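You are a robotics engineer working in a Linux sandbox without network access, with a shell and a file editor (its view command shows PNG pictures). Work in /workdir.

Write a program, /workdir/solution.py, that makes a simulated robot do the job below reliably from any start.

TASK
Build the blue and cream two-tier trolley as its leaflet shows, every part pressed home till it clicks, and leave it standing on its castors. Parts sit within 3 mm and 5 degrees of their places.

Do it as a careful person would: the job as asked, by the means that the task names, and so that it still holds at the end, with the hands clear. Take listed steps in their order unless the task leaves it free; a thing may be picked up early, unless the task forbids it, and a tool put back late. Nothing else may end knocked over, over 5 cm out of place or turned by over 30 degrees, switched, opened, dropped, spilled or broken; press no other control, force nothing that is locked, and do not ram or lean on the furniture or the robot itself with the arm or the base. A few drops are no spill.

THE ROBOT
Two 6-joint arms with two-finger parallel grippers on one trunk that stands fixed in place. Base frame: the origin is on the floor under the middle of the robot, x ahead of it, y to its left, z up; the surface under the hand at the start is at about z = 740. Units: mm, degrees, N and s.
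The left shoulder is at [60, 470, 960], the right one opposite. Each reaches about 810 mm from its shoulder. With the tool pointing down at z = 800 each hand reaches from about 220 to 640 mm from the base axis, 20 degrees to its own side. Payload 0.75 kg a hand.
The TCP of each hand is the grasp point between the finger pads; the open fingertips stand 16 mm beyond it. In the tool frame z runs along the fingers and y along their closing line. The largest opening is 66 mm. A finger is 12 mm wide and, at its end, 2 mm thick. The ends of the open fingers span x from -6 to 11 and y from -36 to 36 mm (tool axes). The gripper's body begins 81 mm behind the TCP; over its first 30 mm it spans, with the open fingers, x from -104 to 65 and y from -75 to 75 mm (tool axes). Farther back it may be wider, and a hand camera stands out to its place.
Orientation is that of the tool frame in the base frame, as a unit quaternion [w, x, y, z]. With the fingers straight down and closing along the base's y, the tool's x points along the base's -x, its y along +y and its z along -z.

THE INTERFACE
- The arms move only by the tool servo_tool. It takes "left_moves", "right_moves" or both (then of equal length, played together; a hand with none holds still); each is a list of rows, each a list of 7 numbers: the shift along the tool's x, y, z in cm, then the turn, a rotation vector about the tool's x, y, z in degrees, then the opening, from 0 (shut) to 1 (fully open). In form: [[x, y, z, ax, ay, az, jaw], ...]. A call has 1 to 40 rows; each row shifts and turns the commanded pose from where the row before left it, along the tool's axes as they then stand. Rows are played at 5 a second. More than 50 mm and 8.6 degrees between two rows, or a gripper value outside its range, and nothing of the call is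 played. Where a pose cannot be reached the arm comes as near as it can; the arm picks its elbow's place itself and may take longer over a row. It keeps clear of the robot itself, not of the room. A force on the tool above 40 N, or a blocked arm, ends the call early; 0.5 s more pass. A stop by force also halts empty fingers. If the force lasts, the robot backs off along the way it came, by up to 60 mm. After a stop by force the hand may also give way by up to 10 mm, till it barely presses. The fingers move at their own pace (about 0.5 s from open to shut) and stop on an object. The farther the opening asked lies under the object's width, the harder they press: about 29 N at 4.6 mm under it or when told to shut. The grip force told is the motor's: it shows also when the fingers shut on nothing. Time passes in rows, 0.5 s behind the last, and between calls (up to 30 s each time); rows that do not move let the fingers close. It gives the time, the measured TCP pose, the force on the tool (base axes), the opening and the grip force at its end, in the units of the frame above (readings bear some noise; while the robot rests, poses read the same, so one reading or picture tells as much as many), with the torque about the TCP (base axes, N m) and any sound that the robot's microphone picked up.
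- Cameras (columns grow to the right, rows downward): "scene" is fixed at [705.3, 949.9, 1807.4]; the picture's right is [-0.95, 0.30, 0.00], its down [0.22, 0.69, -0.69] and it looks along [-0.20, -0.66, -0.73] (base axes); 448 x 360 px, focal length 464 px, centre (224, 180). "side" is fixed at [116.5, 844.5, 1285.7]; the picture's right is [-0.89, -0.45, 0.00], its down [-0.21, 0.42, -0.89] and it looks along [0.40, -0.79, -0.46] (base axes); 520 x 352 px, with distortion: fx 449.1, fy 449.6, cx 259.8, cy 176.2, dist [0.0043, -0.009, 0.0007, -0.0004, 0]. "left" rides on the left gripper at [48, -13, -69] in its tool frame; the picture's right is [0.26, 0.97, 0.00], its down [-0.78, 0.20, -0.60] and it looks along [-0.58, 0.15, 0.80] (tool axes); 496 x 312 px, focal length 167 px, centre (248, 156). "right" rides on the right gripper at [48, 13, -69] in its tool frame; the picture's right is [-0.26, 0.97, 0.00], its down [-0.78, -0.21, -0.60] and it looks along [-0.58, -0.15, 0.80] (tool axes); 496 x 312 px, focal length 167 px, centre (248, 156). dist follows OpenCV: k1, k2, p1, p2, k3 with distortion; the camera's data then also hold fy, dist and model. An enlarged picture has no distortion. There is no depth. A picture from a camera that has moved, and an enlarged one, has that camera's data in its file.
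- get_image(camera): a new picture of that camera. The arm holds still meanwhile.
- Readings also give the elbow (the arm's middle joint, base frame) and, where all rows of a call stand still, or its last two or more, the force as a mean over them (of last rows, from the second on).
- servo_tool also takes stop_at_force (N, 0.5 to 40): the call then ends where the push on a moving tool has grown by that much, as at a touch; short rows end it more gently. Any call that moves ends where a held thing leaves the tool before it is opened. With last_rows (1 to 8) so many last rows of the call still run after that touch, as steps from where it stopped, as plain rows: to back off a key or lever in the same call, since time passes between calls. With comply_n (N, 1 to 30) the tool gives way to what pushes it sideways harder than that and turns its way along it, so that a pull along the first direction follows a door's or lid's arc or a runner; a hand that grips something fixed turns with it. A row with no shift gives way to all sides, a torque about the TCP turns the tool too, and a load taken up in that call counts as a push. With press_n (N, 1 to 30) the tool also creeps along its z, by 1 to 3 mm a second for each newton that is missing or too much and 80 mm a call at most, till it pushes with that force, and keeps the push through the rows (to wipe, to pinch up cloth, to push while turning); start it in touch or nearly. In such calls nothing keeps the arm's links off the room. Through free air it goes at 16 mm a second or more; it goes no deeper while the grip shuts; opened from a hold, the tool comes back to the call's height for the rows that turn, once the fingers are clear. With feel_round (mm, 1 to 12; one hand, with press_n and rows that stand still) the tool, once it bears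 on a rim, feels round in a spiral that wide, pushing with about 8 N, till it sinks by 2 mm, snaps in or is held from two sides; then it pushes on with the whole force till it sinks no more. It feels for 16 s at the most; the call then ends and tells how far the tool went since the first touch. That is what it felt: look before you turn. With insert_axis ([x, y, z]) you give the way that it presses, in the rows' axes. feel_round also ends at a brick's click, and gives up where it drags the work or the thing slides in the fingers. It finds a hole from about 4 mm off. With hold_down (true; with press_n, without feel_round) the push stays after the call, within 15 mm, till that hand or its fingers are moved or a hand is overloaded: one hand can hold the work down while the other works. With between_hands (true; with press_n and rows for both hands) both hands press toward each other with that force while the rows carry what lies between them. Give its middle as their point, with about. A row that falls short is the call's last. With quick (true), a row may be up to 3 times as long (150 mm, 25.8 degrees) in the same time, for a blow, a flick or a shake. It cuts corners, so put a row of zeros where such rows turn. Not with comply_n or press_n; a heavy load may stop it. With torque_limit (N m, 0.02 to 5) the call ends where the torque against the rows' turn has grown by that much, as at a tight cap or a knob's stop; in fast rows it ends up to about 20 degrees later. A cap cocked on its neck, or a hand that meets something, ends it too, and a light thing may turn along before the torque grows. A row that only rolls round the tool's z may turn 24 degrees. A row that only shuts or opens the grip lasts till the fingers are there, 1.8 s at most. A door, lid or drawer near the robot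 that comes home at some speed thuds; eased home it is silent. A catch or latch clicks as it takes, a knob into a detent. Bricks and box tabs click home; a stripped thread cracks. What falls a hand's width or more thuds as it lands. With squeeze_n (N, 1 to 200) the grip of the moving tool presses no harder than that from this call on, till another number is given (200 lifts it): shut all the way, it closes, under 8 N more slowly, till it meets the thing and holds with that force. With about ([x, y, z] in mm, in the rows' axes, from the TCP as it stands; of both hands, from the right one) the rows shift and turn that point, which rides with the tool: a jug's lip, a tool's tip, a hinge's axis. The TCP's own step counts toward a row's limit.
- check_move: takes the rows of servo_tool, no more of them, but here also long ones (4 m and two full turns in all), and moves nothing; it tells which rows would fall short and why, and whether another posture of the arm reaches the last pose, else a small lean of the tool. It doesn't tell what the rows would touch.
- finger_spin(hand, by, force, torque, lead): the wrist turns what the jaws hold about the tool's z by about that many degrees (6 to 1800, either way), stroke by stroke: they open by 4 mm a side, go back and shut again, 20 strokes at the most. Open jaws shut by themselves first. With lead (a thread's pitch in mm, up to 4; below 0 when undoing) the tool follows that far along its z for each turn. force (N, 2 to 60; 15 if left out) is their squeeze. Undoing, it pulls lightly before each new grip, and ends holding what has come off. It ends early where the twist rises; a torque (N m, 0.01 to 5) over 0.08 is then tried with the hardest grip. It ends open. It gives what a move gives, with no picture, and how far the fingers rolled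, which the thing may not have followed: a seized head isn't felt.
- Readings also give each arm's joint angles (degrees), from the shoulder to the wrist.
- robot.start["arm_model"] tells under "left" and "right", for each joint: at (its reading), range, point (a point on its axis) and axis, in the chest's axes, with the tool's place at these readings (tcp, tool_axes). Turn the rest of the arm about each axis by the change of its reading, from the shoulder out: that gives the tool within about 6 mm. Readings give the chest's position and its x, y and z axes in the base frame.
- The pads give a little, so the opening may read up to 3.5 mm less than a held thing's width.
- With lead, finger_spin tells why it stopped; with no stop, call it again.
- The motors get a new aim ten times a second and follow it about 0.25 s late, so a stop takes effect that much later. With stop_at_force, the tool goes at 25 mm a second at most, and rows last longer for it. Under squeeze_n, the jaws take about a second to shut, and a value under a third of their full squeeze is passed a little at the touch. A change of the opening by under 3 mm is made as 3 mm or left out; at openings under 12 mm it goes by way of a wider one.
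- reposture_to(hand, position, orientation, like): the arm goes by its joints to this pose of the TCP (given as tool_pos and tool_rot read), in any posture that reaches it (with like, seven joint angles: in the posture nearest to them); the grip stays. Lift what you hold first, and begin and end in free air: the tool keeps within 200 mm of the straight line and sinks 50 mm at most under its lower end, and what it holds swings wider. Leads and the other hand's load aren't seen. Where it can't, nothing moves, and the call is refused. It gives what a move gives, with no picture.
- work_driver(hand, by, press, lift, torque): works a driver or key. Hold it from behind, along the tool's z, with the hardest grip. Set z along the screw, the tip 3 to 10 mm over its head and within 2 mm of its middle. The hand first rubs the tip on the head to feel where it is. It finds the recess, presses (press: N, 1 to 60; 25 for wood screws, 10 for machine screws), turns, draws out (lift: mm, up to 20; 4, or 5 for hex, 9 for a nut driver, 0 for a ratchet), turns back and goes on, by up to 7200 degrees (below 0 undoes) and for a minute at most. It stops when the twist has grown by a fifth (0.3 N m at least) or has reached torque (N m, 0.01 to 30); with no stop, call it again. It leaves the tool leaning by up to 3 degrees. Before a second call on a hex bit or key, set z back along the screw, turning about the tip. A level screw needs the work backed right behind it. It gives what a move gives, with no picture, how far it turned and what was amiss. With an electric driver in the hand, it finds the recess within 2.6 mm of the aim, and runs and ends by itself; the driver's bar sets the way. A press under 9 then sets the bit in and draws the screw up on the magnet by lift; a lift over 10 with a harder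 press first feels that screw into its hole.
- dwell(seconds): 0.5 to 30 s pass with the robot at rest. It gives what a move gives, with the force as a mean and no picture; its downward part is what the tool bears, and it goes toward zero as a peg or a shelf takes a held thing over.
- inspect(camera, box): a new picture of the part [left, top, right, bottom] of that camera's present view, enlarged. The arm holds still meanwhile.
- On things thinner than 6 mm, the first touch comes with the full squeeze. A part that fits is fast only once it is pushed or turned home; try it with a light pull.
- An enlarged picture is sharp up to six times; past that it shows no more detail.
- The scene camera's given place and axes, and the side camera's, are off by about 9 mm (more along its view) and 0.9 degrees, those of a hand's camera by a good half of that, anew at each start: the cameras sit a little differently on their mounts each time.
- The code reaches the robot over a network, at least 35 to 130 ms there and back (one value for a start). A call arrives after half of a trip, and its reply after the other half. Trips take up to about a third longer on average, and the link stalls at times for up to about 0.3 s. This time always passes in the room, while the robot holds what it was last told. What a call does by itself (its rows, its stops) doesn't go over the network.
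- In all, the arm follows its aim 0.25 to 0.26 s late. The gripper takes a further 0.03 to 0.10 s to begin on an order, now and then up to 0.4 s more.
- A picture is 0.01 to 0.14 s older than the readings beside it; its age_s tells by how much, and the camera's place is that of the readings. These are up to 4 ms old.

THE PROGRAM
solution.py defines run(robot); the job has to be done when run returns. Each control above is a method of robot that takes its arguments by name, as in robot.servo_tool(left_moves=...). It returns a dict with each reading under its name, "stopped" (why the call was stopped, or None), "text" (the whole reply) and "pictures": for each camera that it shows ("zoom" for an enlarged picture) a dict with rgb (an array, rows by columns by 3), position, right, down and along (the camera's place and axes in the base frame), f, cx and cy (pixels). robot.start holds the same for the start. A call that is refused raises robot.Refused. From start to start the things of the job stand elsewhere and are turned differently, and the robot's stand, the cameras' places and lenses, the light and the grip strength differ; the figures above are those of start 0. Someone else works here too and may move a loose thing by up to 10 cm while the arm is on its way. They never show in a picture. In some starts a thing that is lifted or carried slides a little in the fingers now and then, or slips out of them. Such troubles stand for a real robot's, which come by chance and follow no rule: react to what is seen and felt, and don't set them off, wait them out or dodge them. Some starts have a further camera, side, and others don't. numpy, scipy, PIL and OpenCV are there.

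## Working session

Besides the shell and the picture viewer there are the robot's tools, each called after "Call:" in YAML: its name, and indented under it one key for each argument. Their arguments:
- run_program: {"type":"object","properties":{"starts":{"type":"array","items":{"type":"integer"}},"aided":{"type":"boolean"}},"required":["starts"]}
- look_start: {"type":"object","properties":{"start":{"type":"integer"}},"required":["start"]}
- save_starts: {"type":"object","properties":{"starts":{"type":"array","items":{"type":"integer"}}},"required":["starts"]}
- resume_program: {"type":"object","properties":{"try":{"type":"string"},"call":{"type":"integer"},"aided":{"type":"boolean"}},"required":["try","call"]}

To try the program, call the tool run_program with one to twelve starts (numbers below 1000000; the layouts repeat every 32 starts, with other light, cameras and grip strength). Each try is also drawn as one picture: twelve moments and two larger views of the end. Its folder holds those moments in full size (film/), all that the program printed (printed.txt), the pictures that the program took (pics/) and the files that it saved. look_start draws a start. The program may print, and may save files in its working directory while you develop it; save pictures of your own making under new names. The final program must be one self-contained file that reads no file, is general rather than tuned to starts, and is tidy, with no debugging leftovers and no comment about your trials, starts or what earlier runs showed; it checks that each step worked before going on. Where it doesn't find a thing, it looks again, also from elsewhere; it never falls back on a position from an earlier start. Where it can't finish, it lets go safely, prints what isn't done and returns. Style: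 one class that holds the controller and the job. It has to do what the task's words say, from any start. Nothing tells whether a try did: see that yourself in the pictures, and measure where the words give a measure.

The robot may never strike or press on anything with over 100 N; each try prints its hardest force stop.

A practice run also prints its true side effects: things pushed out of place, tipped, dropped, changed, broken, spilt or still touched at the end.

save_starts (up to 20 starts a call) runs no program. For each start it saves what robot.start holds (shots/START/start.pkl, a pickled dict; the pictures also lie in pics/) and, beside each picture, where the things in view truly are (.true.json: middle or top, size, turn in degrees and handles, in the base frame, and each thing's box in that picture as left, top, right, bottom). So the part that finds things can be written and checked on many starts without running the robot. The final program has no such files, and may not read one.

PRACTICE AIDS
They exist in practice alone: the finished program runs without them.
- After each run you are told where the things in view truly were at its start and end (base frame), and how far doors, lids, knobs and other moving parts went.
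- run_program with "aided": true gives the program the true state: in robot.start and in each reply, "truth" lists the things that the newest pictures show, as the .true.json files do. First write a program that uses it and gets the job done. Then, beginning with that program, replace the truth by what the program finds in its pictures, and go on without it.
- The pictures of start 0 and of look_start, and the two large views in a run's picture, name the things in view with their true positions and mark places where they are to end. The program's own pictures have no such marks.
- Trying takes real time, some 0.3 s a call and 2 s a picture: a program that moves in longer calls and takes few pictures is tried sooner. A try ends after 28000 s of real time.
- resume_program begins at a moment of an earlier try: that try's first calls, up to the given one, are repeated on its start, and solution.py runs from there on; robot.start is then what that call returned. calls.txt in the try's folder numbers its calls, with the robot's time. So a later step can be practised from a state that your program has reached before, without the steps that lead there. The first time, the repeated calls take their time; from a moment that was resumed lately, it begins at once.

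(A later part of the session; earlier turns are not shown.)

Call:
run_program:
  starts: [1,4,5,6,19]
  aided: true

```text
start 1: the program ran to its end; ended at 214 s after 191 calls; force stops 0; side effects: none; picture: runs/012_start1/film.png
truly, at the start (base frame, mm): blue trolley tray middle [500.0, 60.0, 757.0], turned -90.0 degrees; blue castor middle [392.0, 41.0, 748.0], turned 101.0 degrees; blue castor middle [374.0, 124.0, 749.0], turned 84.0 degrees; blue castor middle [413.0, 280.0, 749.0], turned -38.0 degrees; blue castor middle [421.0, 445.0, 749.0], turned 81.0 degrees; cream tube middle [612.0, 452.0, 762.0], turned -92.0 degrees; cream tube middle [610.0, 407.0, 762.0], turned -92.0 degrees; cream tube middle [608.0, 362.0, 762.0], turned -92.0 degrees; cream tube middle [607.0, 317.0, 762.0], turned -92.0 degrees; cream trolley tray middle [454.0, -360.0, 757.0], turned -89.0 degrees; blue end cap middle [286.0, 284.0, 749.0], turned -118.0 degrees; blue end cap middle [383.0, 221.0, 749.0], turned 78.0 degrees; blue end cap middle [374.0, -39.0, 749.0], turned -48.0 degrees; blue end cap middle [592.0, 247.0, 749.0], turned 62.0 degrees; first blue castor wheel middle [377.0, 17.0, 756.0], turned to 2.9 degrees (shut 0.0, open 360.0); first blue castor swivel middle [380.0, 22.0, 754.0], turned to 1.4 degrees (shut 0.0, open 360.0)
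truly, at the end (base frame, mm): blue trolley tray middle [500.0, 60.0, 757.0], turned -90.0 degrees; blue castor middle [392.0, 41.0, 748.0], turned 101.0 degrees; blue castor middle [374.0, 124.0, 749.0], turned 84.0 degrees; blue castor middle [413.0, 280.0, 749.0], turned -38.0 degrees; blue castor middle [421.0, 445.0, 749.0], turned 81.0 degrees; cream tube middle [612.0, 452.0, 762.0], turned -92.0 degrees; cream tube middle [610.0, 407.0, 762.0], turned -92.0 degrees; cream tube middle [608.0, 362.0, 762.0], turned -92.0 degrees; cream tube middle [607.0, 317.0, 762.0], turned -92.0 degrees; cream trolley tray middle [454.0, -360.0, 757.0], turned -89.0 degrees; blue end cap middle [286.0, 284.0, 749.0], turned -118.0 degrees; blue end cap middle [383.0, 221.0, 749.0], turned 78.0 degrees; blue end cap middle [374.0, -39.0, 749.0], turned -48.0 degrees; blue end cap middle [592.0, 247.0, 749.0], turned 62.0 degrees; castor block middle [345.0, 370.0, 751.0], turned -90.0 degrees; fourth blue castor wheel middle [417.0, 417.0, 756.0], turned to -2.8 degrees (shut 0.0, open 360.0)
truly, parts that move: first blue castor wheel turns from 0 (shut) to 360 (open) degrees: 2.9 at the start, 2.9 to 2.9 on the way, 2.9 at the end; first blue castor swivel turns from 0 (shut) to 360 (open) degrees: 1.4 at the start, 1.4 to 1.4 on the way, 1.4 at the end; second blue castor wheel turns from 0 (shut) to 360 (open) degrees: 1.1 at the start, 1.1 to 1.1 on the way, 1.1 at the end; second blue castor swivel turns from 0 (shut) to 360 (open) degrees: 1.4 at the start, 1.4 to 1.4 on the way, 1.4 at the end; third blue castor wheel turns from 0 (shut) to 360 (open) degrees: -1.4 at the start, -1.4 to -1.4 on the way, -1.4 at the end; third blue castor swivel turns from 0 (shut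) to 360 (open) degrees: 0 at the start, 0 to 0 on the way, 0 at the end; fourth blue castor wheel turns from 0 (shut) to 360 (open) degrees: -2.8 at the start, -2.8 to -2.8 on the way, -2.8 at the end; fourth blue castor swivel turns from 0 (shut) to 360 (open) degrees: 0.3 at the start, 0.3 to 0.3 on the way, 0.3 at the end

start 4: the program ran to its end; ended at 215 s after 187 calls; force stops 0; side effects: none; picture: runs/012_start4/film.png
truly, at the start (base frame, mm): blue trolley tray middle [550.0, 60.0, 757.0], turned -90.0 degrees; blue castor middle [390.0, 528.0, 749.0], turned 162.0 degrees; blue castor middle [522.0, 520.0, 749.0], turned -163.0 degrees; blue castor middle [374.0, 175.0, 749.0], turned -168.0 degrees; blue castor middle [667.0, 135.0, 749.0], turned 180.0 degrees; cream tube middle [565.0, 437.0, 762.0], turned -82.0 degrees; cream tube middle [571.0, 393.0, 762.0], turned -82.0 degrees; cream tube middle [577.0, 348.0, 762.0], turned -82.0 degrees; cream tube middle [583.0, 303.0, 762.0], turned -82.0 degrees; cream trolley tray middle [503.0, -370.0, 757.0], turned -112.0 degrees; blue end cap middle [656.0, 239.0, 749.0], turned -97.0 degrees; blue end cap middle [469.0, -156.0, 749.0], turned -70.0 degrees; blue end cap middle [390.0, -142.0, 749.0], turned -101.0 degrees; blue end cap middle [422.0, 7.0, 749.0], turned -105.0 degrees; cap strip middle [370.0, 20.0, 747.0], turned -90.0 degrees; third blue castor swivel middle [395.0, 180.0, 755.0], turned to 0.3 degrees (shut 0.0, open 360.0)
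truly, at the end (base frame, mm): blue trolley tray middle [550.0, 60.0, 757.0], turned -90.0 degrees; blue castor middle [390.0, 528.0, 749.0], turned 162.0 degrees; blue castor middle [522.0, 520.0, 749.0], turned -163.0 degrees; blue castor middle [374.0, 175.0, 749.0], turned -168.0 degrees; blue castor middle [667.0, 135.0, 749.0], turned 180.0 degrees; cream tube middle [565.0, 437.0, 762.0], turned -82.0 degrees; cream tube middle [571.0, 393.0, 762.0], turned -82.0 degrees; cream tube middle [577.0, 348.0, 762.0], turned -82.0 degrees; cream tube middle [583.0, 303.0, 762.0], turned -82.0 degrees; cream trolley tray middle [503.0, -370.0, 757.0], turned -112.0 degrees; blue end cap middle [656.0, 239.0, 749.0], turned -97.0 degrees; blue end cap middle [469.0, -156.0, 749.0], turned -70.0 degrees; blue end cap middle [390.0, -142.0, 749.0], turned -101.0 degrees; blue end cap middle [422.0, 7.0, 749.0], turned -105.0 degrees; castor block middle [395.0, 370.0, 751.0], turned -90.0 degrees; first blue castor wheel middle [417.0, 519.0, 756.0], turned to -3.5 degrees (shut 0.0, open 360.0)
truly, parts that move: third blue castor swivel turns from 0 (shut) to 360 (open) degrees: 0.3 at the start, 0.3 to 0.3 on the way, 0.3 at the end; third blue castor wheel turns from 0 (shut) to 360 (open) degrees: -1.9 at the start, -1.9 to -1.9 on the way, -1.9 at the end; fourth blue castor swivel turns from 0 (shut) to 360 (open) degrees: -0 at the start, -0 to -0 on the way, -0 at the end; first blue castor wheel turns from 0 (shut) to 360 (open) degrees: -3.5 at the start, -3.5 to -3.5 on the way, -3.5 at the end; second blue castor wheel turns from 0 (shut) to 360 (open) degrees: -1.9 at the start, -1.9 to -1.9 on the way, -1.9 at the end; fourth blue castor wheel turns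 from 0 (shut) to 360 (open) degrees: -6.5 at the start, -6.5 to -6.5 on the way, -6.5 at the end; first blue castor swivel turns from 0 (shut) to 360 (open) degrees: 0 at the start, 0 to 0 on the way, 0 at the end; second blue castor swivel turns from 0 (shut) to 360 (open) degrees: 0.3 at the start, 0.3 to 0.3 on the way, 0.3 at the end

start 5: the program ran to its end; ended at 229 s after 199 calls; force stops 0; side effects: none; picture: runs/012_start5/film.png
truly, at the start (base frame, mm): blue trolley tray middle [500.0, -40.0, 757.0], turned -90.0 degrees; blue castor middle [468.0, 376.0, 749.0], turned 6.0 degrees; blue castor middle [619.0, 106.0, 750.0], turned 3.0 degrees; blue castor middle [535.0, 433.0, 749.0], turned -127.0 degrees; blue castor middle [386.0, 61.0, 749.0], turned -163.0 degrees; cream tube middle [512.0, 322.0, 762.0], turned -87.0 degrees; cream tube middle [515.0, 277.0, 762.0], turned -87.0 degrees; cream tube middle [517.0, 232.0, 762.0], turned -87.0 degrees; cream tube middle [520.0, 187.0, 762.0], turned -87.0 degrees; cream trolley tray middle [403.0, -370.0, 757.0], turned -92.0 degrees; blue end cap middle [278.0, -295.0, 749.0], turned -137.0 degrees; blue end cap middle [300.0, 60.0, 749.0], turned -95.0 degrees; blue end cap middle [595.0, -219.0, 749.0], turned -17.0 degrees; blue end cap middle [360.0, 108.0, 749.0], turned 81.0 degrees; fourth blue castor wheel middle [393.0, 64.0, 777.0], turned to 0.7 degrees (shut 0.0, open 360.0); fourth blue castor swivel middle [391.0, 64.0, 771.0], turned to 1.1 degrees (shut 0.0, open 360.0)
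truly, at the end (base frame, mm): blue trolley tray middle [500.0, -40.0, 757.0], turned -90.0 degrees; blue castor middle [468.0, 376.0, 749.0], turned 6.0 degrees; blue castor middle [640.0, 106.0, 749.0], turned 39.0 degrees; blue castor middle [535.0, 433.0, 749.0], turned -127.0 degrees; blue castor middle [373.0, 63.0, 752.0], turned 140.0 degrees; cream tube middle [512.0, 322.0, 762.0], turned -87.0 degrees; cream tube middle [515.0, 277.0, 762.0], turned -87.0 degrees; cream tube middle [517.0, 232.0, 762.0], turned -87.0 degrees; cream tube middle [520.0, 187.0, 762.0], turned -87.0 degrees; cream trolley tray middle [403.0, -370.0, 757.0], turned -92.0 degrees; blue end cap middle [278.0, -295.0, 749.0], turned -137.0 degrees; blue end cap middle [300.0, 60.0, 749.0], turned -95.0 degrees; blue end cap middle [595.0, -219.0, 749.0], turned -17.0 degrees; blue end cap middle [360.0, 108.0, 749.0], turned 81.0 degrees; first blue castor wheel middle [440.0, 373.0, 756.0], turned to -3.5 degrees (shut 0.0, open 360.0); first blue castor swivel middle [446.0, 373.0, 755.0], turned to 0.0 degrees (shut 0.0, open 360.0)
truly, parts that move: fourth blue castor wheel turns from 0 (shut) to 360 (open) degrees: 0.7 at the start, -0.6 to 1.3 on the way, -0.6 at the end; fourth blue castor swivel turns from 0 (shut) to 360 (open) degrees: 1.1 at the start, -1.2 to 1.1 on the way, -1.2 at the end; first blue castor wheel turns from 0 (shut) to 360 (open) degrees: -3.5 at the start, -3.5 to -3.5 on the way, -3.5 at the end; first blue castor swivel turns from 0 (shut) to 360 (open) degrees: 0 at the start, 0 to 0 on the way, 0 at the end; third blue castor wheel turns from 0 (shut) to 360 (open) degrees: -2.3 at the start, -2.3 to -2.3 on the way, -2.3 at the end; third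 blue castor swivel turns from 0 (shut) to 360 (open) degrees: 0 at the start, 0 to 0 on the way, 0 at the end; second blue castor wheel turns from 0 (shut) to 360 (open) degrees: -0.1 at the start, -48.6 to -0.1 on the way, -48.6 at the end; second blue castor swivel turns from 0 (shut) to 360 (open) degrees: 0.5 at the start, 0.5 to 0.5 on the way, 0.5 at the end

start 6: the program ran to its end; ended at 227 s after 196 calls; force stops 0; side effects: none; picture: runs/012_start6/film.png
truly, at the start (base frame, mm): blue trolley tray middle [500.0, -90.0, 757.0], turned -90.0 degrees; blue castor middle [433.0, 271.0, 749.0], turned 172.0 degrees; blue castor middle [286.0, 65.0, 749.0], turned -44.0 degrees; blue castor middle [600.0, 85.0, 750.0], turned 75.0 degrees; blue castor middle [357.0, 45.0, 752.0], turned 169.0 degrees; cream tube middle [574.0, 320.0, 762.0], turned -86.0 degrees; cream tube middle [577.0, 275.0, 762.0], turned -86.0 degrees; cream tube middle [581.0, 230.0, 762.0], turned -86.0 degrees; cream tube middle [584.0, 185.0, 762.0], turned -86.0 degrees; cream trolley tray middle [488.0, -425.0, 757.0], turned -170.0 degrees; blue end cap middle [378.0, -78.0, 749.0], turned -105.0 degrees; blue end cap middle [379.0, -192.0, 749.0], turned -20.0 degrees; blue end cap middle [424.0, 149.0, 749.0], turned -13.0 degrees; blue end cap middle [415.0, -276.0, 749.0], turned 36.0 degrees; castor block middle [345.0, 220.0, 751.0], turned -90.0 degrees; fourth blue castor wheel middle [371.0, 70.0, 752.0], turned to 3.2 degrees (shut 0.0, open 360.0)
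truly, at the end (base frame, mm): blue trolley tray middle [500.0, -90.0, 757.0], turned -90.0 degrees; blue castor middle [433.0, 271.0, 749.0], turned 172.0 degrees; blue castor middle [286.0, 65.0, 749.0], turned -44.0 degrees; blue castor middle [600.0, 85.0, 750.0], turned 75.0 degrees; blue castor middle [357.0, 45.0, 752.0], turned 169.0 degrees; cream tube middle [574.0, 320.0, 762.0], turned -86.0 degrees; cream tube middle [577.0, 275.0, 762.0], turned -86.0 degrees; cream tube middle [581.0, 230.0, 762.0], turned -86.0 degrees; cream tube middle [584.0, 185.0, 762.0], turned -86.0 degrees; cream trolley tray middle [488.0, -425.0, 757.0], turned -170.0 degrees; blue end cap middle [378.0, -78.0, 749.0], turned -105.0 degrees; blue end cap middle [379.0, -192.0, 749.0], turned -20.0 degrees; blue end cap middle [469.0, 119.0, 749.0], turned -104.0 degrees; blue end cap middle [415.0, -276.0, 749.0], turned 36.0 degrees; first blue castor swivel middle [455.0, 268.0, 755.0], turned to 0.0 degrees (shut 0.0, open 360.0); first blue castor wheel middle [461.0, 267.0, 756.0], turned to -3.5 degrees (shut 0.0, open 360.0)
truly, parts that move: fourth blue castor wheel turns from 0 (shut) to 360 (open) degrees: 3.2 at the start, 3.2 to 3.2 on the way, 3.2 at the end; fourth blue castor swivel turns from 0 (shut) to 360 (open) degrees: 0.5 at the start, 0.5 to 0.5 on the way, 0.5 at the end; first blue castor swivel turns from 0 (shut) to 360 (open) degrees: 0 at the start, 0 to 0 on the way, 0 at the end; first blue castor wheel turns from 0 (shut) to 360 (open) degrees: -3.5 at the start, -3.5 to -3.5 on the way, -3.5 at the end; third blue castor wheel turns from 0 (shut) to 360 (open) degrees: -0.3 at the start, -0.3 to -0.3 on the way, -0.3 at the end; third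 blue castor swivel turns from 0 (shut) to 360 (open) degrees: -0.7 at the start, -0.7 to -0.7 on the way, -0.7 at the end; second blue castor wheel turns from 0 (shut) to 360 (open) degrees: -1.9 at the start, -1.9 to -1.9 on the way, -1.9 at the end; second blue castor swivel turns from 0 (shut) to 360 (open) degrees: 0.3 at the start, 0.3 to 0.3 on the way, 0.3 at the end

start 19: the program ran to its end; ended at 222 s after 183 calls; force stops 0; side effects: none; picture: runs/012_start19/film.png
truly, at the start (base frame, mm): blue trolley tray middle [550.0, -140.0, 757.0], turned -90.0 degrees; blue castor middle [395.0, -42.0, 749.0], turned -108.0 degrees; blue castor middle [520.0, 63.0, 749.0], turned -127.0 degrees; blue castor middle [331.0, -16.0, 749.0], turned -46.0 degrees; blue castor middle [349.0, 330.0, 749.0], turned -142.0 degrees; cream tube middle [549.0, 276.0, 762.0], turned -70.0 degrees; cream tube middle [564.0, 233.0, 762.0], turned -70.0 degrees; cream tube middle [580.0, 191.0, 762.0], turned -70.0 degrees; cream tube middle [595.0, 149.0, 762.0], turned -70.0 degrees; cream trolley tray middle [595.0, -519.0, 757.0], turned -164.0 degrees; blue end cap middle [424.0, -214.0, 749.0], turned -1.0 degrees; blue end cap middle [432.0, -123.0, 749.0], turned -47.0 degrees; blue end cap middle [377.0, -341.0, 749.0], turned -82.0 degrees; blue end cap middle [664.0, -98.0, 749.0], turned 8.0 degrees; third blue castor wheel middle [311.0, 4.0, 756.0], turned to -1.9 degrees (shut 0.0, open 360.0); third blue castor swivel middle [315.0, -1.0, 755.0], turned to 0.3 degrees (shut 0.0, open 360.0)
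truly, at the end (base frame, mm): blue trolley tray middle [550.0, -140.0, 757.0], turned -90.0 degrees; blue castor middle [395.0, -42.0, 749.0], turned -108.0 degrees; blue castor middle [520.0, 63.0, 749.0], turned -127.0 degrees; blue castor middle [331.0, -16.0, 749.0], turned -46.0 degrees; blue castor middle [349.0, 330.0, 749.0], turned -142.0 degrees; cream tube middle [549.0, 276.0, 762.0], turned -70.0 degrees; cream tube middle [564.0, 233.0, 762.0], turned -70.0 degrees; cream tube middle [580.0, 191.0, 762.0], turned -70.0 degrees; cream tube middle [595.0, 149.0, 762.0], turned -70.0 degrees; cream trolley tray middle [595.0, -519.0, 757.0], turned -164.0 degrees; blue end cap middle [424.0, -214.0, 749.0], turned -1.0 degrees; blue end cap middle [432.0, -123.0, 749.0], turned -47.0 degrees; blue end cap middle [377.0, -341.0, 749.0], turned -82.0 degrees; blue end cap middle [664.0, -98.0, 749.0], turned 8.0 degrees; fourth blue castor wheel middle [371.0, 348.0, 756.0], turned to -2.8 degrees (shut 0.0, open 360.0); fourth blue castor swivel middle [366.0, 344.0, 755.0], turned to 0.3 degrees (shut 0.0, open 360.0)
truly, parts that move: third blue castor wheel turns from 0 (shut) to 360 (open) degrees: -1.9 at the start, -1.9 to -1.9 on the way, -1.9 at the end; third blue castor swivel turns from 0 (shut) to 360 (open) degrees: 0.3 at the start, 0.3 to 0.3 on the way, 0.3 at the end; fourth blue castor wheel turns from 0 (shut) to 360 (open) degrees: -2.8 at the start, -2.8 to -2.8 on the way, -2.8 at the end; first blue castor wheel turns from 0 (shut) to 360 (open) degrees: -3.5 at the start, -3.5 to -3.5 on the way, -3.5 at the end; first blue castor swivel turns from 0 (shut) to 360 (open) degrees: 0 at the start, 0 to 0 on the way, 0 at the end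; second blue castor swivel turns from 0 (shut) to 360 (open) degrees: 0.3 at the start, 0.3 to 0.3 on the way, 0.3 at the end; second blue castor wheel turns from 0 (shut) to 360 (open) degrees: -1.9 at the start, -1.9 to -1.9 on the way, -1.9 at the end; fourth blue castor swivel turns from 0 (shut) to 360 (open) degrees: 0.3 at the start, 0.3 to 0.3 on the way, 0.3 at the end
```

```bash
cd /workdir && tail -n 40 runs/012_start{1,5,19}/notes.txt | cut -c1-150
```

```text
==> runs/012_start1/notes.txt <==
[81 t93 v25] cal [12, 10] [ 7.2   7.76  5.65  6.16  8.3  15.29] 26.98 [500.72  63.55 774.  ]
[109 t122 v33] leaflet [643.8   11.55 740.  ] 0.61 440.0 22
[109 t122 v33] cap strip 0.21 [320.  22. 754.] 90
[109 t122 v33] castor block 0.18 [342. 374. 762.] 90
[112 t130 v34] tray cream 135 [ 459.42 -357.44  742.36] [ 0. -0.  1.] -88.16
[115 t133 v35] tray cream 119 [ 459.67 -357.53  742.6 ] [-0.  0.  1.] -88.07
[116 t135 v35] tube 0.7 [608. 322. 762.] -2
[116 t135 v35] tube 0.69 [610. 412. 762.] -2
[116 t135 v35] tube 0.69 [612. 458. 762.] -2
[116 t135 v35] tube 0.68 [610. 366. 762.] -2
[116 t135 v35] thing [374.62 -35.83 750.  ] 324 87.37
[116 t135 v35] thing [382.47  26.   750.  ] 880 38.96
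[116 t135 v35] thing [371.84 106.86 750.  ] 896 43.31
[116 t135 v35] thing [381.48 223.75 750.  ] 292 115.25
[116 t135 v35] thing [590.45 251.04 750.  ] 284 113.61
[116 t135 v35] thing [285.08 287.04 750.  ] 340 110.62
[116 t135 v35] thing [397.06 301.94 750.  ] 1108 59.82
[116 t135 v35] thing [415.72 432.69 750.  ] 848 52.99
[191 t214 v59] real 90 s cpu 10 s

==> runs/012_start5/notes.txt <==
[80 t95 v25] cal [11, 11] [10.81  8.01  5.46  8.04 12.27 10.83] 27.53 [505.66 -39.71 774.  ]
[109 t125 v33] leaflet [663.49   8.28 740.  ] 0.82 436.0 22
[109 t125 v33] cap strip 0.2 [324. -80. 754.] 90
[109 t125 v33] castor block 0.18 [350. 270. 762.] 90
[112 t132 v34] tray cream 135 [ 410.56 -369.94  742.56] [ 0. -0.  1.] 88.36
[115 t135 v35] tray cream 115 [ 410.05 -369.75  742.79] [ 0. -0.  1.] 88.45
[116 t138 v35] tube 0.8 [522. 188. 762.] 4
[116 t138 v35] tube 0.75 [518. 322. 762.] 2
[116 t138 v35] tube 0.75 [524. 234. 762.] 2
[116 t138 v35] tube 0.73 [520. 278. 762.] 2
[116 t138 v35] thing [ 284.52 -296.25  750.  ] 412 96.03
[116 t138 v35] thing [ 601.67 -218.36  750.  ] 312 109.58
[116 t138 v35] thing [305.06  60.08 750.  ] 288 84.18
[116 t138 v35] thing [399.77  64.59 750.  ] 528 36.06
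[116 t138 v35] thing [384.53  94.63 750.  ] 152 79.44
[116 t138 v35] thing [364.29 107.32 750.  ] 308 110.99
[116 t138 v35] thing [615.55 132.96 750.  ] 716 33.86
[116 t138 v35] thing [452.62 380.08 750.  ] 1232 53.61
[116 t138 v35] thing [557.51 455.98 750.  ] 1292 72.13
[199 t229 v62] real 92 s cpu 9 s

==> runs/012_start19/notes.txt <==
[74 t91 v23] cal [9, 11] [ 8.98  2.77  5.42  5.86  8.47 15.58] 20.98 [ 549.14 -135.82  774.  ]
[102 t123 v31] leaflet [ 698.   -118.82  740.  ] 0.0 450.0 22
[102 t123 v31] cap strip 0.2 [ 368. -176.  754.] 90
[102 t123 v31] castor block 0.18 [392. 174. 762.] 90
[105 t131 v32] tray cream 99 [ 595.44 -515.57  742.59] [ 0. -0.  1.] 16.16
[108 t135 v33] tray cream 142 [ 595.43 -515.07  742.74] [ 0. -0.  1.] 16.18
[109 t138 v33] tube 0.89 [546. 280. 762.] 20
[109 t138 v33] tube 0.87 [564. 238. 762.] 20
[109 t138 v33] tube 0.87 [594. 154. 762.] 20
[109 t138 v33] tube 0.86 [580. 196. 762.] 20
[109 t138 v33] tube 0.52 [710. 358. 762.] 2
[109 t138 v33] thing [ 376.41 -338.28  750.  ] 368 134.78
[109 t138 v33] thing [ 423.13 -210.29  750.  ] 332 120.06
[109 t138 v33] thing [ 431.16 -118.48  750.  ] 316 124.42
[109 t138 v33] thing [661.04 -93.62 750.  ] 316 102.39
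[109 t138 v33] thing [400.39 -16.57 750.  ] 968 60.21
[109 t138 v33] thing [312.27   0.49 750.  ] 1220 60.96
[109 t138 v33] thing [533.59  90.3  750.  ] 1320 72.44
[109 t138 v33] thing [361.21 350.32 750.  ] 1188 56.66
[183 t222 v57] real 86 s cpu 9 s
```

```bash
cd /workdir; ls; wc -l src/*; cat mk.sh
```

```text
__pycache__
core.py
core3.py
dev.py
devb.py
main.py
mk.sh
mont.py
pics
runs
shots
show.py
sil.py
solution.py
src
start0
tmp
truth.py
vis0.py
  215 src/10_math.py
  123 src/20_pattern.py
  167 src/30_parts.py
  290 src/50_control.py
  265 src/60_survey.py
    3 src/90_run.py
 1063 total
#!/bin/bash
cd /workdir && cat src/[0-9]*.py > main.py && python3 -c "import main"
```

```bash
cd /workdir; cat src/10_math.py src/20_pattern.py
```

```text
"""Builds the two-tier trolley: castors, turn over, tubes, upper tray, end caps.

Lengths are in mm, angles in degrees and forces in N; a pose is a 4 x 4 matrix.
The arms calibrate themselves on the pinwheel pattern of the blue tray, and all
places are measured in the frame that results, with the table top at TABLE.
"""
from itertools import product
from types import SimpleNamespace as Record

import cv2
import numpy as np
from scipy.spatial import cKDTree
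from scipy.spatial.transform import Rotation

X, Y, Z = np.eye(3)
HANDS = ("left", "right")
SIDE = {"left": 1, "right": -1}
OTHER = {"left": "right", "right": "left"}
TABLE = 740.0


# ---------------------------------------------------------------- geometry

def rot(vector):
    return Rotation.from_rotvec(np.asarray(vector, float), degrees=True).as_matrix()


def rotvec(R):
    return Rotation.from_matrix(R).as_rotvec(degrees=True)


def about(axis, angle):
    """Rotation matrices about coordinate axis 0, 1 or 2."""
    angle = np.radians(angle)
    R = np.zeros(np.shape(angle) + (3, 3))
    i, j = (axis + 1) % 3, (axis + 2) % 3
    R[..., axis, axis] = 1
    R[..., i, i] = R[..., j, j] = np.cos(angle)
    R[..., j, i] = np.sin(angle)
    R[..., i, j] = -np.sin(angle)
    return R


def norm(v):
    return np.linalg.norm(v, axis=-1)


def unit(v):
    return np.asarray(v, float) / norm(v)[..., None]


def heading(v):
    return np.degrees(np.arctan2(v[..., 1], v[..., 0]))


def frame(R=np.eye(3), p=(0, 0, 0)):
    R, p = np.asarray(R, float), np.asarray(p, float)
    T = np.zeros(np.broadcast_shapes(R.shape[:-2], p.shape[:-1]) + (4, 4))
    T[..., :3, :3], T[..., :3, 3], T[..., 3, 3] = R, p, 1
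    return T


def shift(p):
    return frame(p=p)


def turn(axis, angle):
    return frame(about(axis, angle))


def twist(x):
    return frame(rot(x[:3]), x[3:6])


def inv(T):
    R = np.swapaxes(T[..., :3, :3], -1, -2)
    return frame(R, -(R @ T[..., :3, 3:])[..., 0])


def place(T, points):
    """Points given in the axes of T (one pose or many), in the outer axes."""
    points = np.asarray(points, float)
    origin = T[..., None, :3, 3] if points.ndim > 1 else T[..., :3, 3]
    return points @ np.swapaxes(T[..., :3, :3], -1, -2) + origin


def between(A, B, n):
    """n poses on the straight way from A (left out) to B."""
    s = np.arange(1, n + 1)[:, None] / n
    R = rot(s * rotvec(B[:3, :3] @ A[:3, :3].T)) @ A[:3, :3]
    return frame(R, A[:3, 3] + s * (B[:3, 3] - A[:3, 3]))


def squared(R):
    u, _, vt = np.linalg.svd(R)
    return u @ vt


def flat(xy, z=0.0):
    return np.c_[xy, np.full(len(xy), z)]


def grid(*values):
    """The columns of all combinations of the values."""
    return np.array(list(product(*values)), float).T


def box(T, size):
    return Record(T=T, half=np.array(size, float) / 2)


def box_distance(solid, points):
    d = np.abs((points - solid.T[:3, 3]) @ solid.T[:3, :3]) - solid.half
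    return norm(np.maximum(d, 0)) + np.minimum(d.max(-1), 0)


def fit(residual, x, weights, scales, step=0.02):
    """Robust Gauss-Newton fit with a prior that pulls x to zero."""
    x, weights = np.array(x, float), np.asarray(weights, float)
    for scale in scales:
        r = residual(x)
        J = np.array([residual(x + d) - r for d in step * np.eye(len(x))]) / step
        Jw = J / (1 + (r / scale) ** 2) ** 2
        x -= np.linalg.solve(Jw @ J.T + np.diag(weights ** 2 + 1e-3), Jw @ r + weights ** 2 * x)
    return x


# ---------------------------------------------------------------- the arms

UPPER_ARM, FOREARM, HAND = np.array([59.55, 0, 300]), 300.0, 199.75
JOINT_RANGE = np.array([[-172, 172], [-100, 67], [28, 172], [-168, 168], [-100, 121], [-168, 168]])
JOINT_SIGN = {"left": np.array([-1, 1, 1, -1, 1, -1]), "right": np.ones(6)}
SAG = np.array([0, 0.155, 0.155, 1.3, 1.1, 0])           # degrees per N m of own weight
GIVE = np.array([1.33, 0.21, 0.23, 3.0, 1.3, 3.0])       # degrees per N m of load
FRICTION = np.array([0.17, 0.62, 0.4, 0.08, 0.1, 0.22])  # degrees by which a joint trails
OPENING = 66.0
IMAGE_SIZE = np.array([496, 312])


def chain(q):
    """Elbow, wrist and tool pose from the shoulder, for joint angles q."""
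    base = about(2, q[..., 0])
    elbow = base @ about(1, q[..., 1]) @ UPPER_ARM
    forearm = base @ about(1, q[..., 1] + q[..., 2])
    wrist = elbow + FOREARM * forearm[..., 2]
    R = forearm @ about(2, q[..., 3]) @ about(1, q[..., 4]) @ about(2, q[..., 5])
    return elbow, wrist, frame(R, wrist + HAND * R[..., 2])


def unchain(T, flip):
    """Joint angles for tool poses T (nan out of reach); flip is the sign of the wrist's bend."""
    R = T[..., :3, :3]
    wrist = T[..., :3, 3] - HAND * R[..., 2]
    upper, far = norm(UPPER_ARM), norm(wrist)
    crank = np.degrees(np.arctan2(UPPER_ARM[0], UPPER_ARM[2]))
    with np.errstate(invalid="ignore"):
        bend = np.arccos((far ** 2 - upper ** 2 - FOREARM ** 2) / (2 * upper * FOREARM))
        rise = np.arccos((far ** 2 + upper ** 2 - FOREARM ** 2) / (2 * upper * far))
    q1 = heading(wrist)
    q2 = np.degrees(np.arctan2(norm(wrist[..., :2]), wrist[..., 2]) - rise) - crank
    q3 = np.degrees(bend) + crank
    M = np.swapaxes(about(2, q1) @ about(1, q2 + q3), -1, -2) @ R
    q4 = heading(flip * M[..., :2, 2])
    q5 = np.degrees(np.arctan2(flip * norm(M[..., :2, 2]), M[..., 2, 2]))
    q6 = np.degrees(np.arctan2(flip * M[..., 2, 1], -flip * M[..., 2, 0]))
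    return np.stack([q1, q2, q3, q4, q5, q6], -1)


def allowed(q):
    return ((q > JOINT_RANGE[:, 0]) & (q < JOINT_RANGE[:, 1])).all(-1)


def weight_torque(q):
    """What the arm's own weight asks of each joint, in N m."""
    elbow, wrist, T = chain(q)
    pitch = about(2, q[..., 0])[..., 1]
    bend = (about(2, q[..., 0]) @ about(1, q[..., 1] + q[..., 2]) @ about(2, q[..., 3]))[..., 1]
    hand = 53 * T[..., :3, 2]
    forearm = hand + 1.2 * (wrist - elbow)
    moments = [0 * hand, forearm + 2.01 * elbow, forearm, hand, hand, 0 * hand]
    axes = [pitch, pitch, pitch, unit(wrist - elbow), bend, bend]
    return np.stack([9.81e-3 * (np.cross(Z, m) * a).sum(-1) for m, a in zip(moments, axes)], -1)


def jacobian(q, point):
    """How a point of the tool moves with each joint, in mm per degree."""
    p = place(chain(q + np.r_[np.zeros((1, 6)), 0.01 * np.eye(6)])[2], point)
    return (p[1:] - p[0]).T / 0.01


def camera_mount(hand):
    s = SIDE[hand]
    axes = [[0.2565 * s, 0.9665, 0], [-0.776, 0.205 * s, -0.5965], [-0.576, 0.1543 * s, 0.8025]]
    return frame(squared(np.array(axes).T), [48, -13.3 * s, -69.5])


def pointing(yaw, tilt, roll=0):
    """Tool axes: fingers down, then tilted toward the heading yaw, then rolled about themselves."""
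    return about(2, yaw) @ about(1, -np.asarray(tilt)) @ np.diag([-1.0, 1, -1]) @ about(2, roll)


def hand_spheres(hand, opening):
    """Spheres (x, y, z, radius) that cover the gripper, with a margin that grows from the tips."""
    spheres = []
    for z, side in product((15, 11, 6, 0, -8, -18, -30, -44, -60), (1, -1)):
        radius = np.interp(z, [-60, -30, 0, 15], [13, 10.5, 3.2, 1.2])
        low, high = np.interp(z, [-60, -30, 15], [-24, -18, -2.5]), np.interp(z, [-60, -30, 15], [31, 20, 9.5])
        y = side * (opening / 2 + radius + 0.05 * (16 - z))
        for x in np.linspace(low + radius, high - radius, 3):
            spheres.append([x, y, z, radius + 0.04 * (15 - z)])
    spheres += [[x, y, -96, 29] for x, y in product((-13, 13), (-54, -27, 0, 27, 54))]
    spheres += [[50, y - 13 * SIDE[hand], -82, 24] for y in (-10, 10)]
    spheres += [[-55, 0, -114, 33], [-84, 0, -118, 33], [0, 0, -135, 40], [0, 0, -170, 40]]
    return np.array(spheres)


# ---------------------------------------------------------------- the trays
# A tray's frame lies in the middle of its underside: x along it, z toward its rim.

TRAY = np.array([298.0, 177.0, 34.0])
FLOOR = 1.5  # where the pattern seems to lie when it is seen from the open side
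SOCKETS = np.array([[x, y, 0] for x, y in product((140.3, -140.3), (79.6, -79.6))])
PITCH = np.array([33.84, 30.82])
PETALS = 9.15 * about(2, 32.5 + 90 * np.arange(4))[:, :2, 0]
CELLS = np.array(list(product(range(-8, 16), range(-8, 13), range(4))))
LATTICE = (CELLS[:, :2] - [3.5, 2]) * PITCH + PETALS[CELLS[:, 2]]
LATTICE_TREE = cKDTree(LATTICE)


def punched(i, j):
    """Whether the floor has a pinwheel in cell (i, j)."""
    return (i >= 0) & (i < 8) & (j >= 0) & (j < 5) & ~((j == 2) & ((i == 3) | (i == 4)))


def tray_box(T):
    return box(T @ shift(Z * TRAY[2] / 2), TRAY)


def project(view, points):
    p = place(inv(view.T), points)
    return view.centre + view.f * p[..., :2] / np.maximum(p[..., 2:], 1)


def onto(view, plane, pixels):
    """Where the pixels' rays meet the plane z = 0 of a frame, in that frame."""
    T = inv(plane) @ view.T
    rays = flat((pixels - view.centre) / view.f, 1) @ T[:3, :3].T
    return (T[:3, 3] - rays * (T[2, 3] / rays[:, 2:]))[:, :2]


def rectify(view, plane, extent, scale):
    """The picture as it lies on a plane, within +-extent, and where it covers the plane."""
    u, v = np.meshgrid(*(np.arange(-e, e, 1 / scale, dtype=np.float32) for e in extent))
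    T = (inv(view.T) @ plane).astype(np.float32)
    x, y, z = (T[i, 0] * u + T[i, 1] * v + T[i, 3] for i in range(3))
    u, v = (np.float32(c - 0.5) + np.float32(view.f) * a / np.maximum(z, 1) for c, a in zip(view.centre, (x, y)))
    height, width = view.rgb.shape[:2]
    seen = (z > 20) & (u > 0) & (u < width - 1) & (v > 0) & (v < height - 1)
    image = cv2.remap(view.rgb, np.clip(u, -1, width), np.clip(v, -1, height), cv2.INTER_LINEAR,
                      borderMode=cv2.BORDER_REPLICATE)
    return image.astype(np.float32), seen


def refine_plane(view, plane, points, pixels):
    K = np.array([[view.f, 0, view.centre[0]], [0, view.f, view.centre[1]], [0, 0, 1]])
    T = inv(view.T) @ plane
    r, t = cv2.solvePnPRefineLM(flat(points), np.ascontiguousarray(pixels), K, None,
                                cv2.Rodrigues(T[:3, :3])[0], T[:3, 3:].copy())
    return view.T @ frame(cv2.Rodrigues(r)[0], t.ravel())


def petal_spots(view, plane, extent=(230, 230), scale=1.5):
    """The middles of petal-sized dark spots, on the plane."""
    image, seen = rectify(view, plane, extent, scale)
    light = cv2.GaussianBlur(image[..., 2], (0, 0), 0.7)
    ground = cv2.morphologyEx(light, cv2.MORPH_CLOSE, np.ones((int(11 * scale) | 1,) * 2))
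    dark = (light < 0.78 * (ground + 1)) | ~seen
    _, _, stats, middles = cv2.connectedComponentsWithStats(dark.astype(np.uint8), connectivity=4)
    area = stats[:, 4] / scale ** 2
    return middles[(area > 22) & (area < 100) & (stats[:, 2:4].max(1) < 17 * scale)] / scale - extent


def seed_lattice(spots, tree, seed):
    """Lays the lattice on the spots round one of them: (pose in the plane, spots, lattice points)."""
    near = np.array(tree.query_ball_point(spots[seed], 42))
    offsets = (spots[near] - spots[seed]) @ [1, 1j]
    best, least = None, np.inf
    for neighbour, petal, way in product(tree.query(spots[seed], 3)[1][1:], (0, 1), (1, -1)):
        home = LATTICE[(CELLS == [3, 2, petal]).all(1)][0]
        spin = (PETALS[(petal + way) % 4] - PETALS[petal]) @ [1, 1j] / ((spots[neighbour] - spots[seed]) @ [1, 1j])
        turned = offsets * spin / abs(spin)
        miss, index = LATTICE_TREE.query(np.c_[turned.real, turned.imag] + home)
        if (miss < 5).sum() < 8:
            continue
        affine = np.linalg.lstsq(flat(spots[near][miss < 5], 1), LATTICE[index[miss < 5]], rcond=None)[0]
        miss, index = LATTICE_TREE.query(flat(spots[near], 1) @ affine)
        cost = np.minimum(miss, 3).mean() + 8 * np.abs(np.linalg.svd(affine[:2])[1] - 1).sum()
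        if cost < least and (miss < 3).sum() >= 8:
            pose = shift([*spots[seed], 0]) @ turn(2, -np.degrees(np.angle(spin))) @ shift([*-home, 0])
            best, least = (pose, near[miss < 3], index[miss < 3]), cost
    return best


def find_pattern(view, guess):
    """The pose of a tray's pattern near the plane of guess, or None."""
    spots = petal_spots(view, guess)
    if len(spots) < 20:
        return None
    pixels, tree = project(view, place(guess, flat(spots))), cKDTree(spots)
    regular = np.abs(tree.query(spots, 3)[0][:, 1:] - 13).max(1) < 2.5
    crowd = regular * np.array([len(near) for near in tree.query_ball_point(spots, 36)])
    used, cells, pose = np.zeros(len(spots), bool), None, None
    for seed in np.argsort(-crowd)[:10]:
        start = None if used[seed] or used.mean() > 0.7 else seed_lattice(spots, tree, seed)
        if start is None:
            continue
        T = refine_plane(view, guess @ start[0], LATTICE[start[2]], pixels[start[1]])
        for radius, tolerance in ((60, 3), (90, 3), (140, 2.5), (400, 2.5), (400, 1.3)):
            miss, index = LATTICE_TREE.query(onto(view, T, pixels))
            good = (miss < tolerance) & (norm(spots - spots[seed]) < radius)
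            if good.sum() < 8:
                break
            T = refine_plane(view, T, LATTICE[index[good]], pixels[good])
        if good.sum() > max(used.sum(), 19):
            used, cells, pose = good, index[good], T
    if pose is None:
        return None
    (i, j), expected = CELLS[cells, :2].T, place(inv(pose), guess[:3, 3])[:2]
    ranking = sorted(((punched(i - a, j - b).sum() - norm(PITCH * [a, b] - expected) / 25, a, b)
                      for a, b in product(range(-5, 6), range(-4, 5))), reverse=True)
    score, a, b = ranking[0]
    inside = punched(i - a, j - b)
    points, pixels = LATTICE[cells[inside]] - PITCH * [a, b], pixels[used][inside]
    pose = refine_plane(view, pose @ shift([*PITCH * [a, b], 0]), points, pixels)
    if pose[:3, 0] @ guess[:3, 0] < 0:
        pose, points = pose @ turn(2, 180), -points
    return Record(T=pose, points=points, pixels=pixels, view=view, lead=score - ranking[1][0])
```

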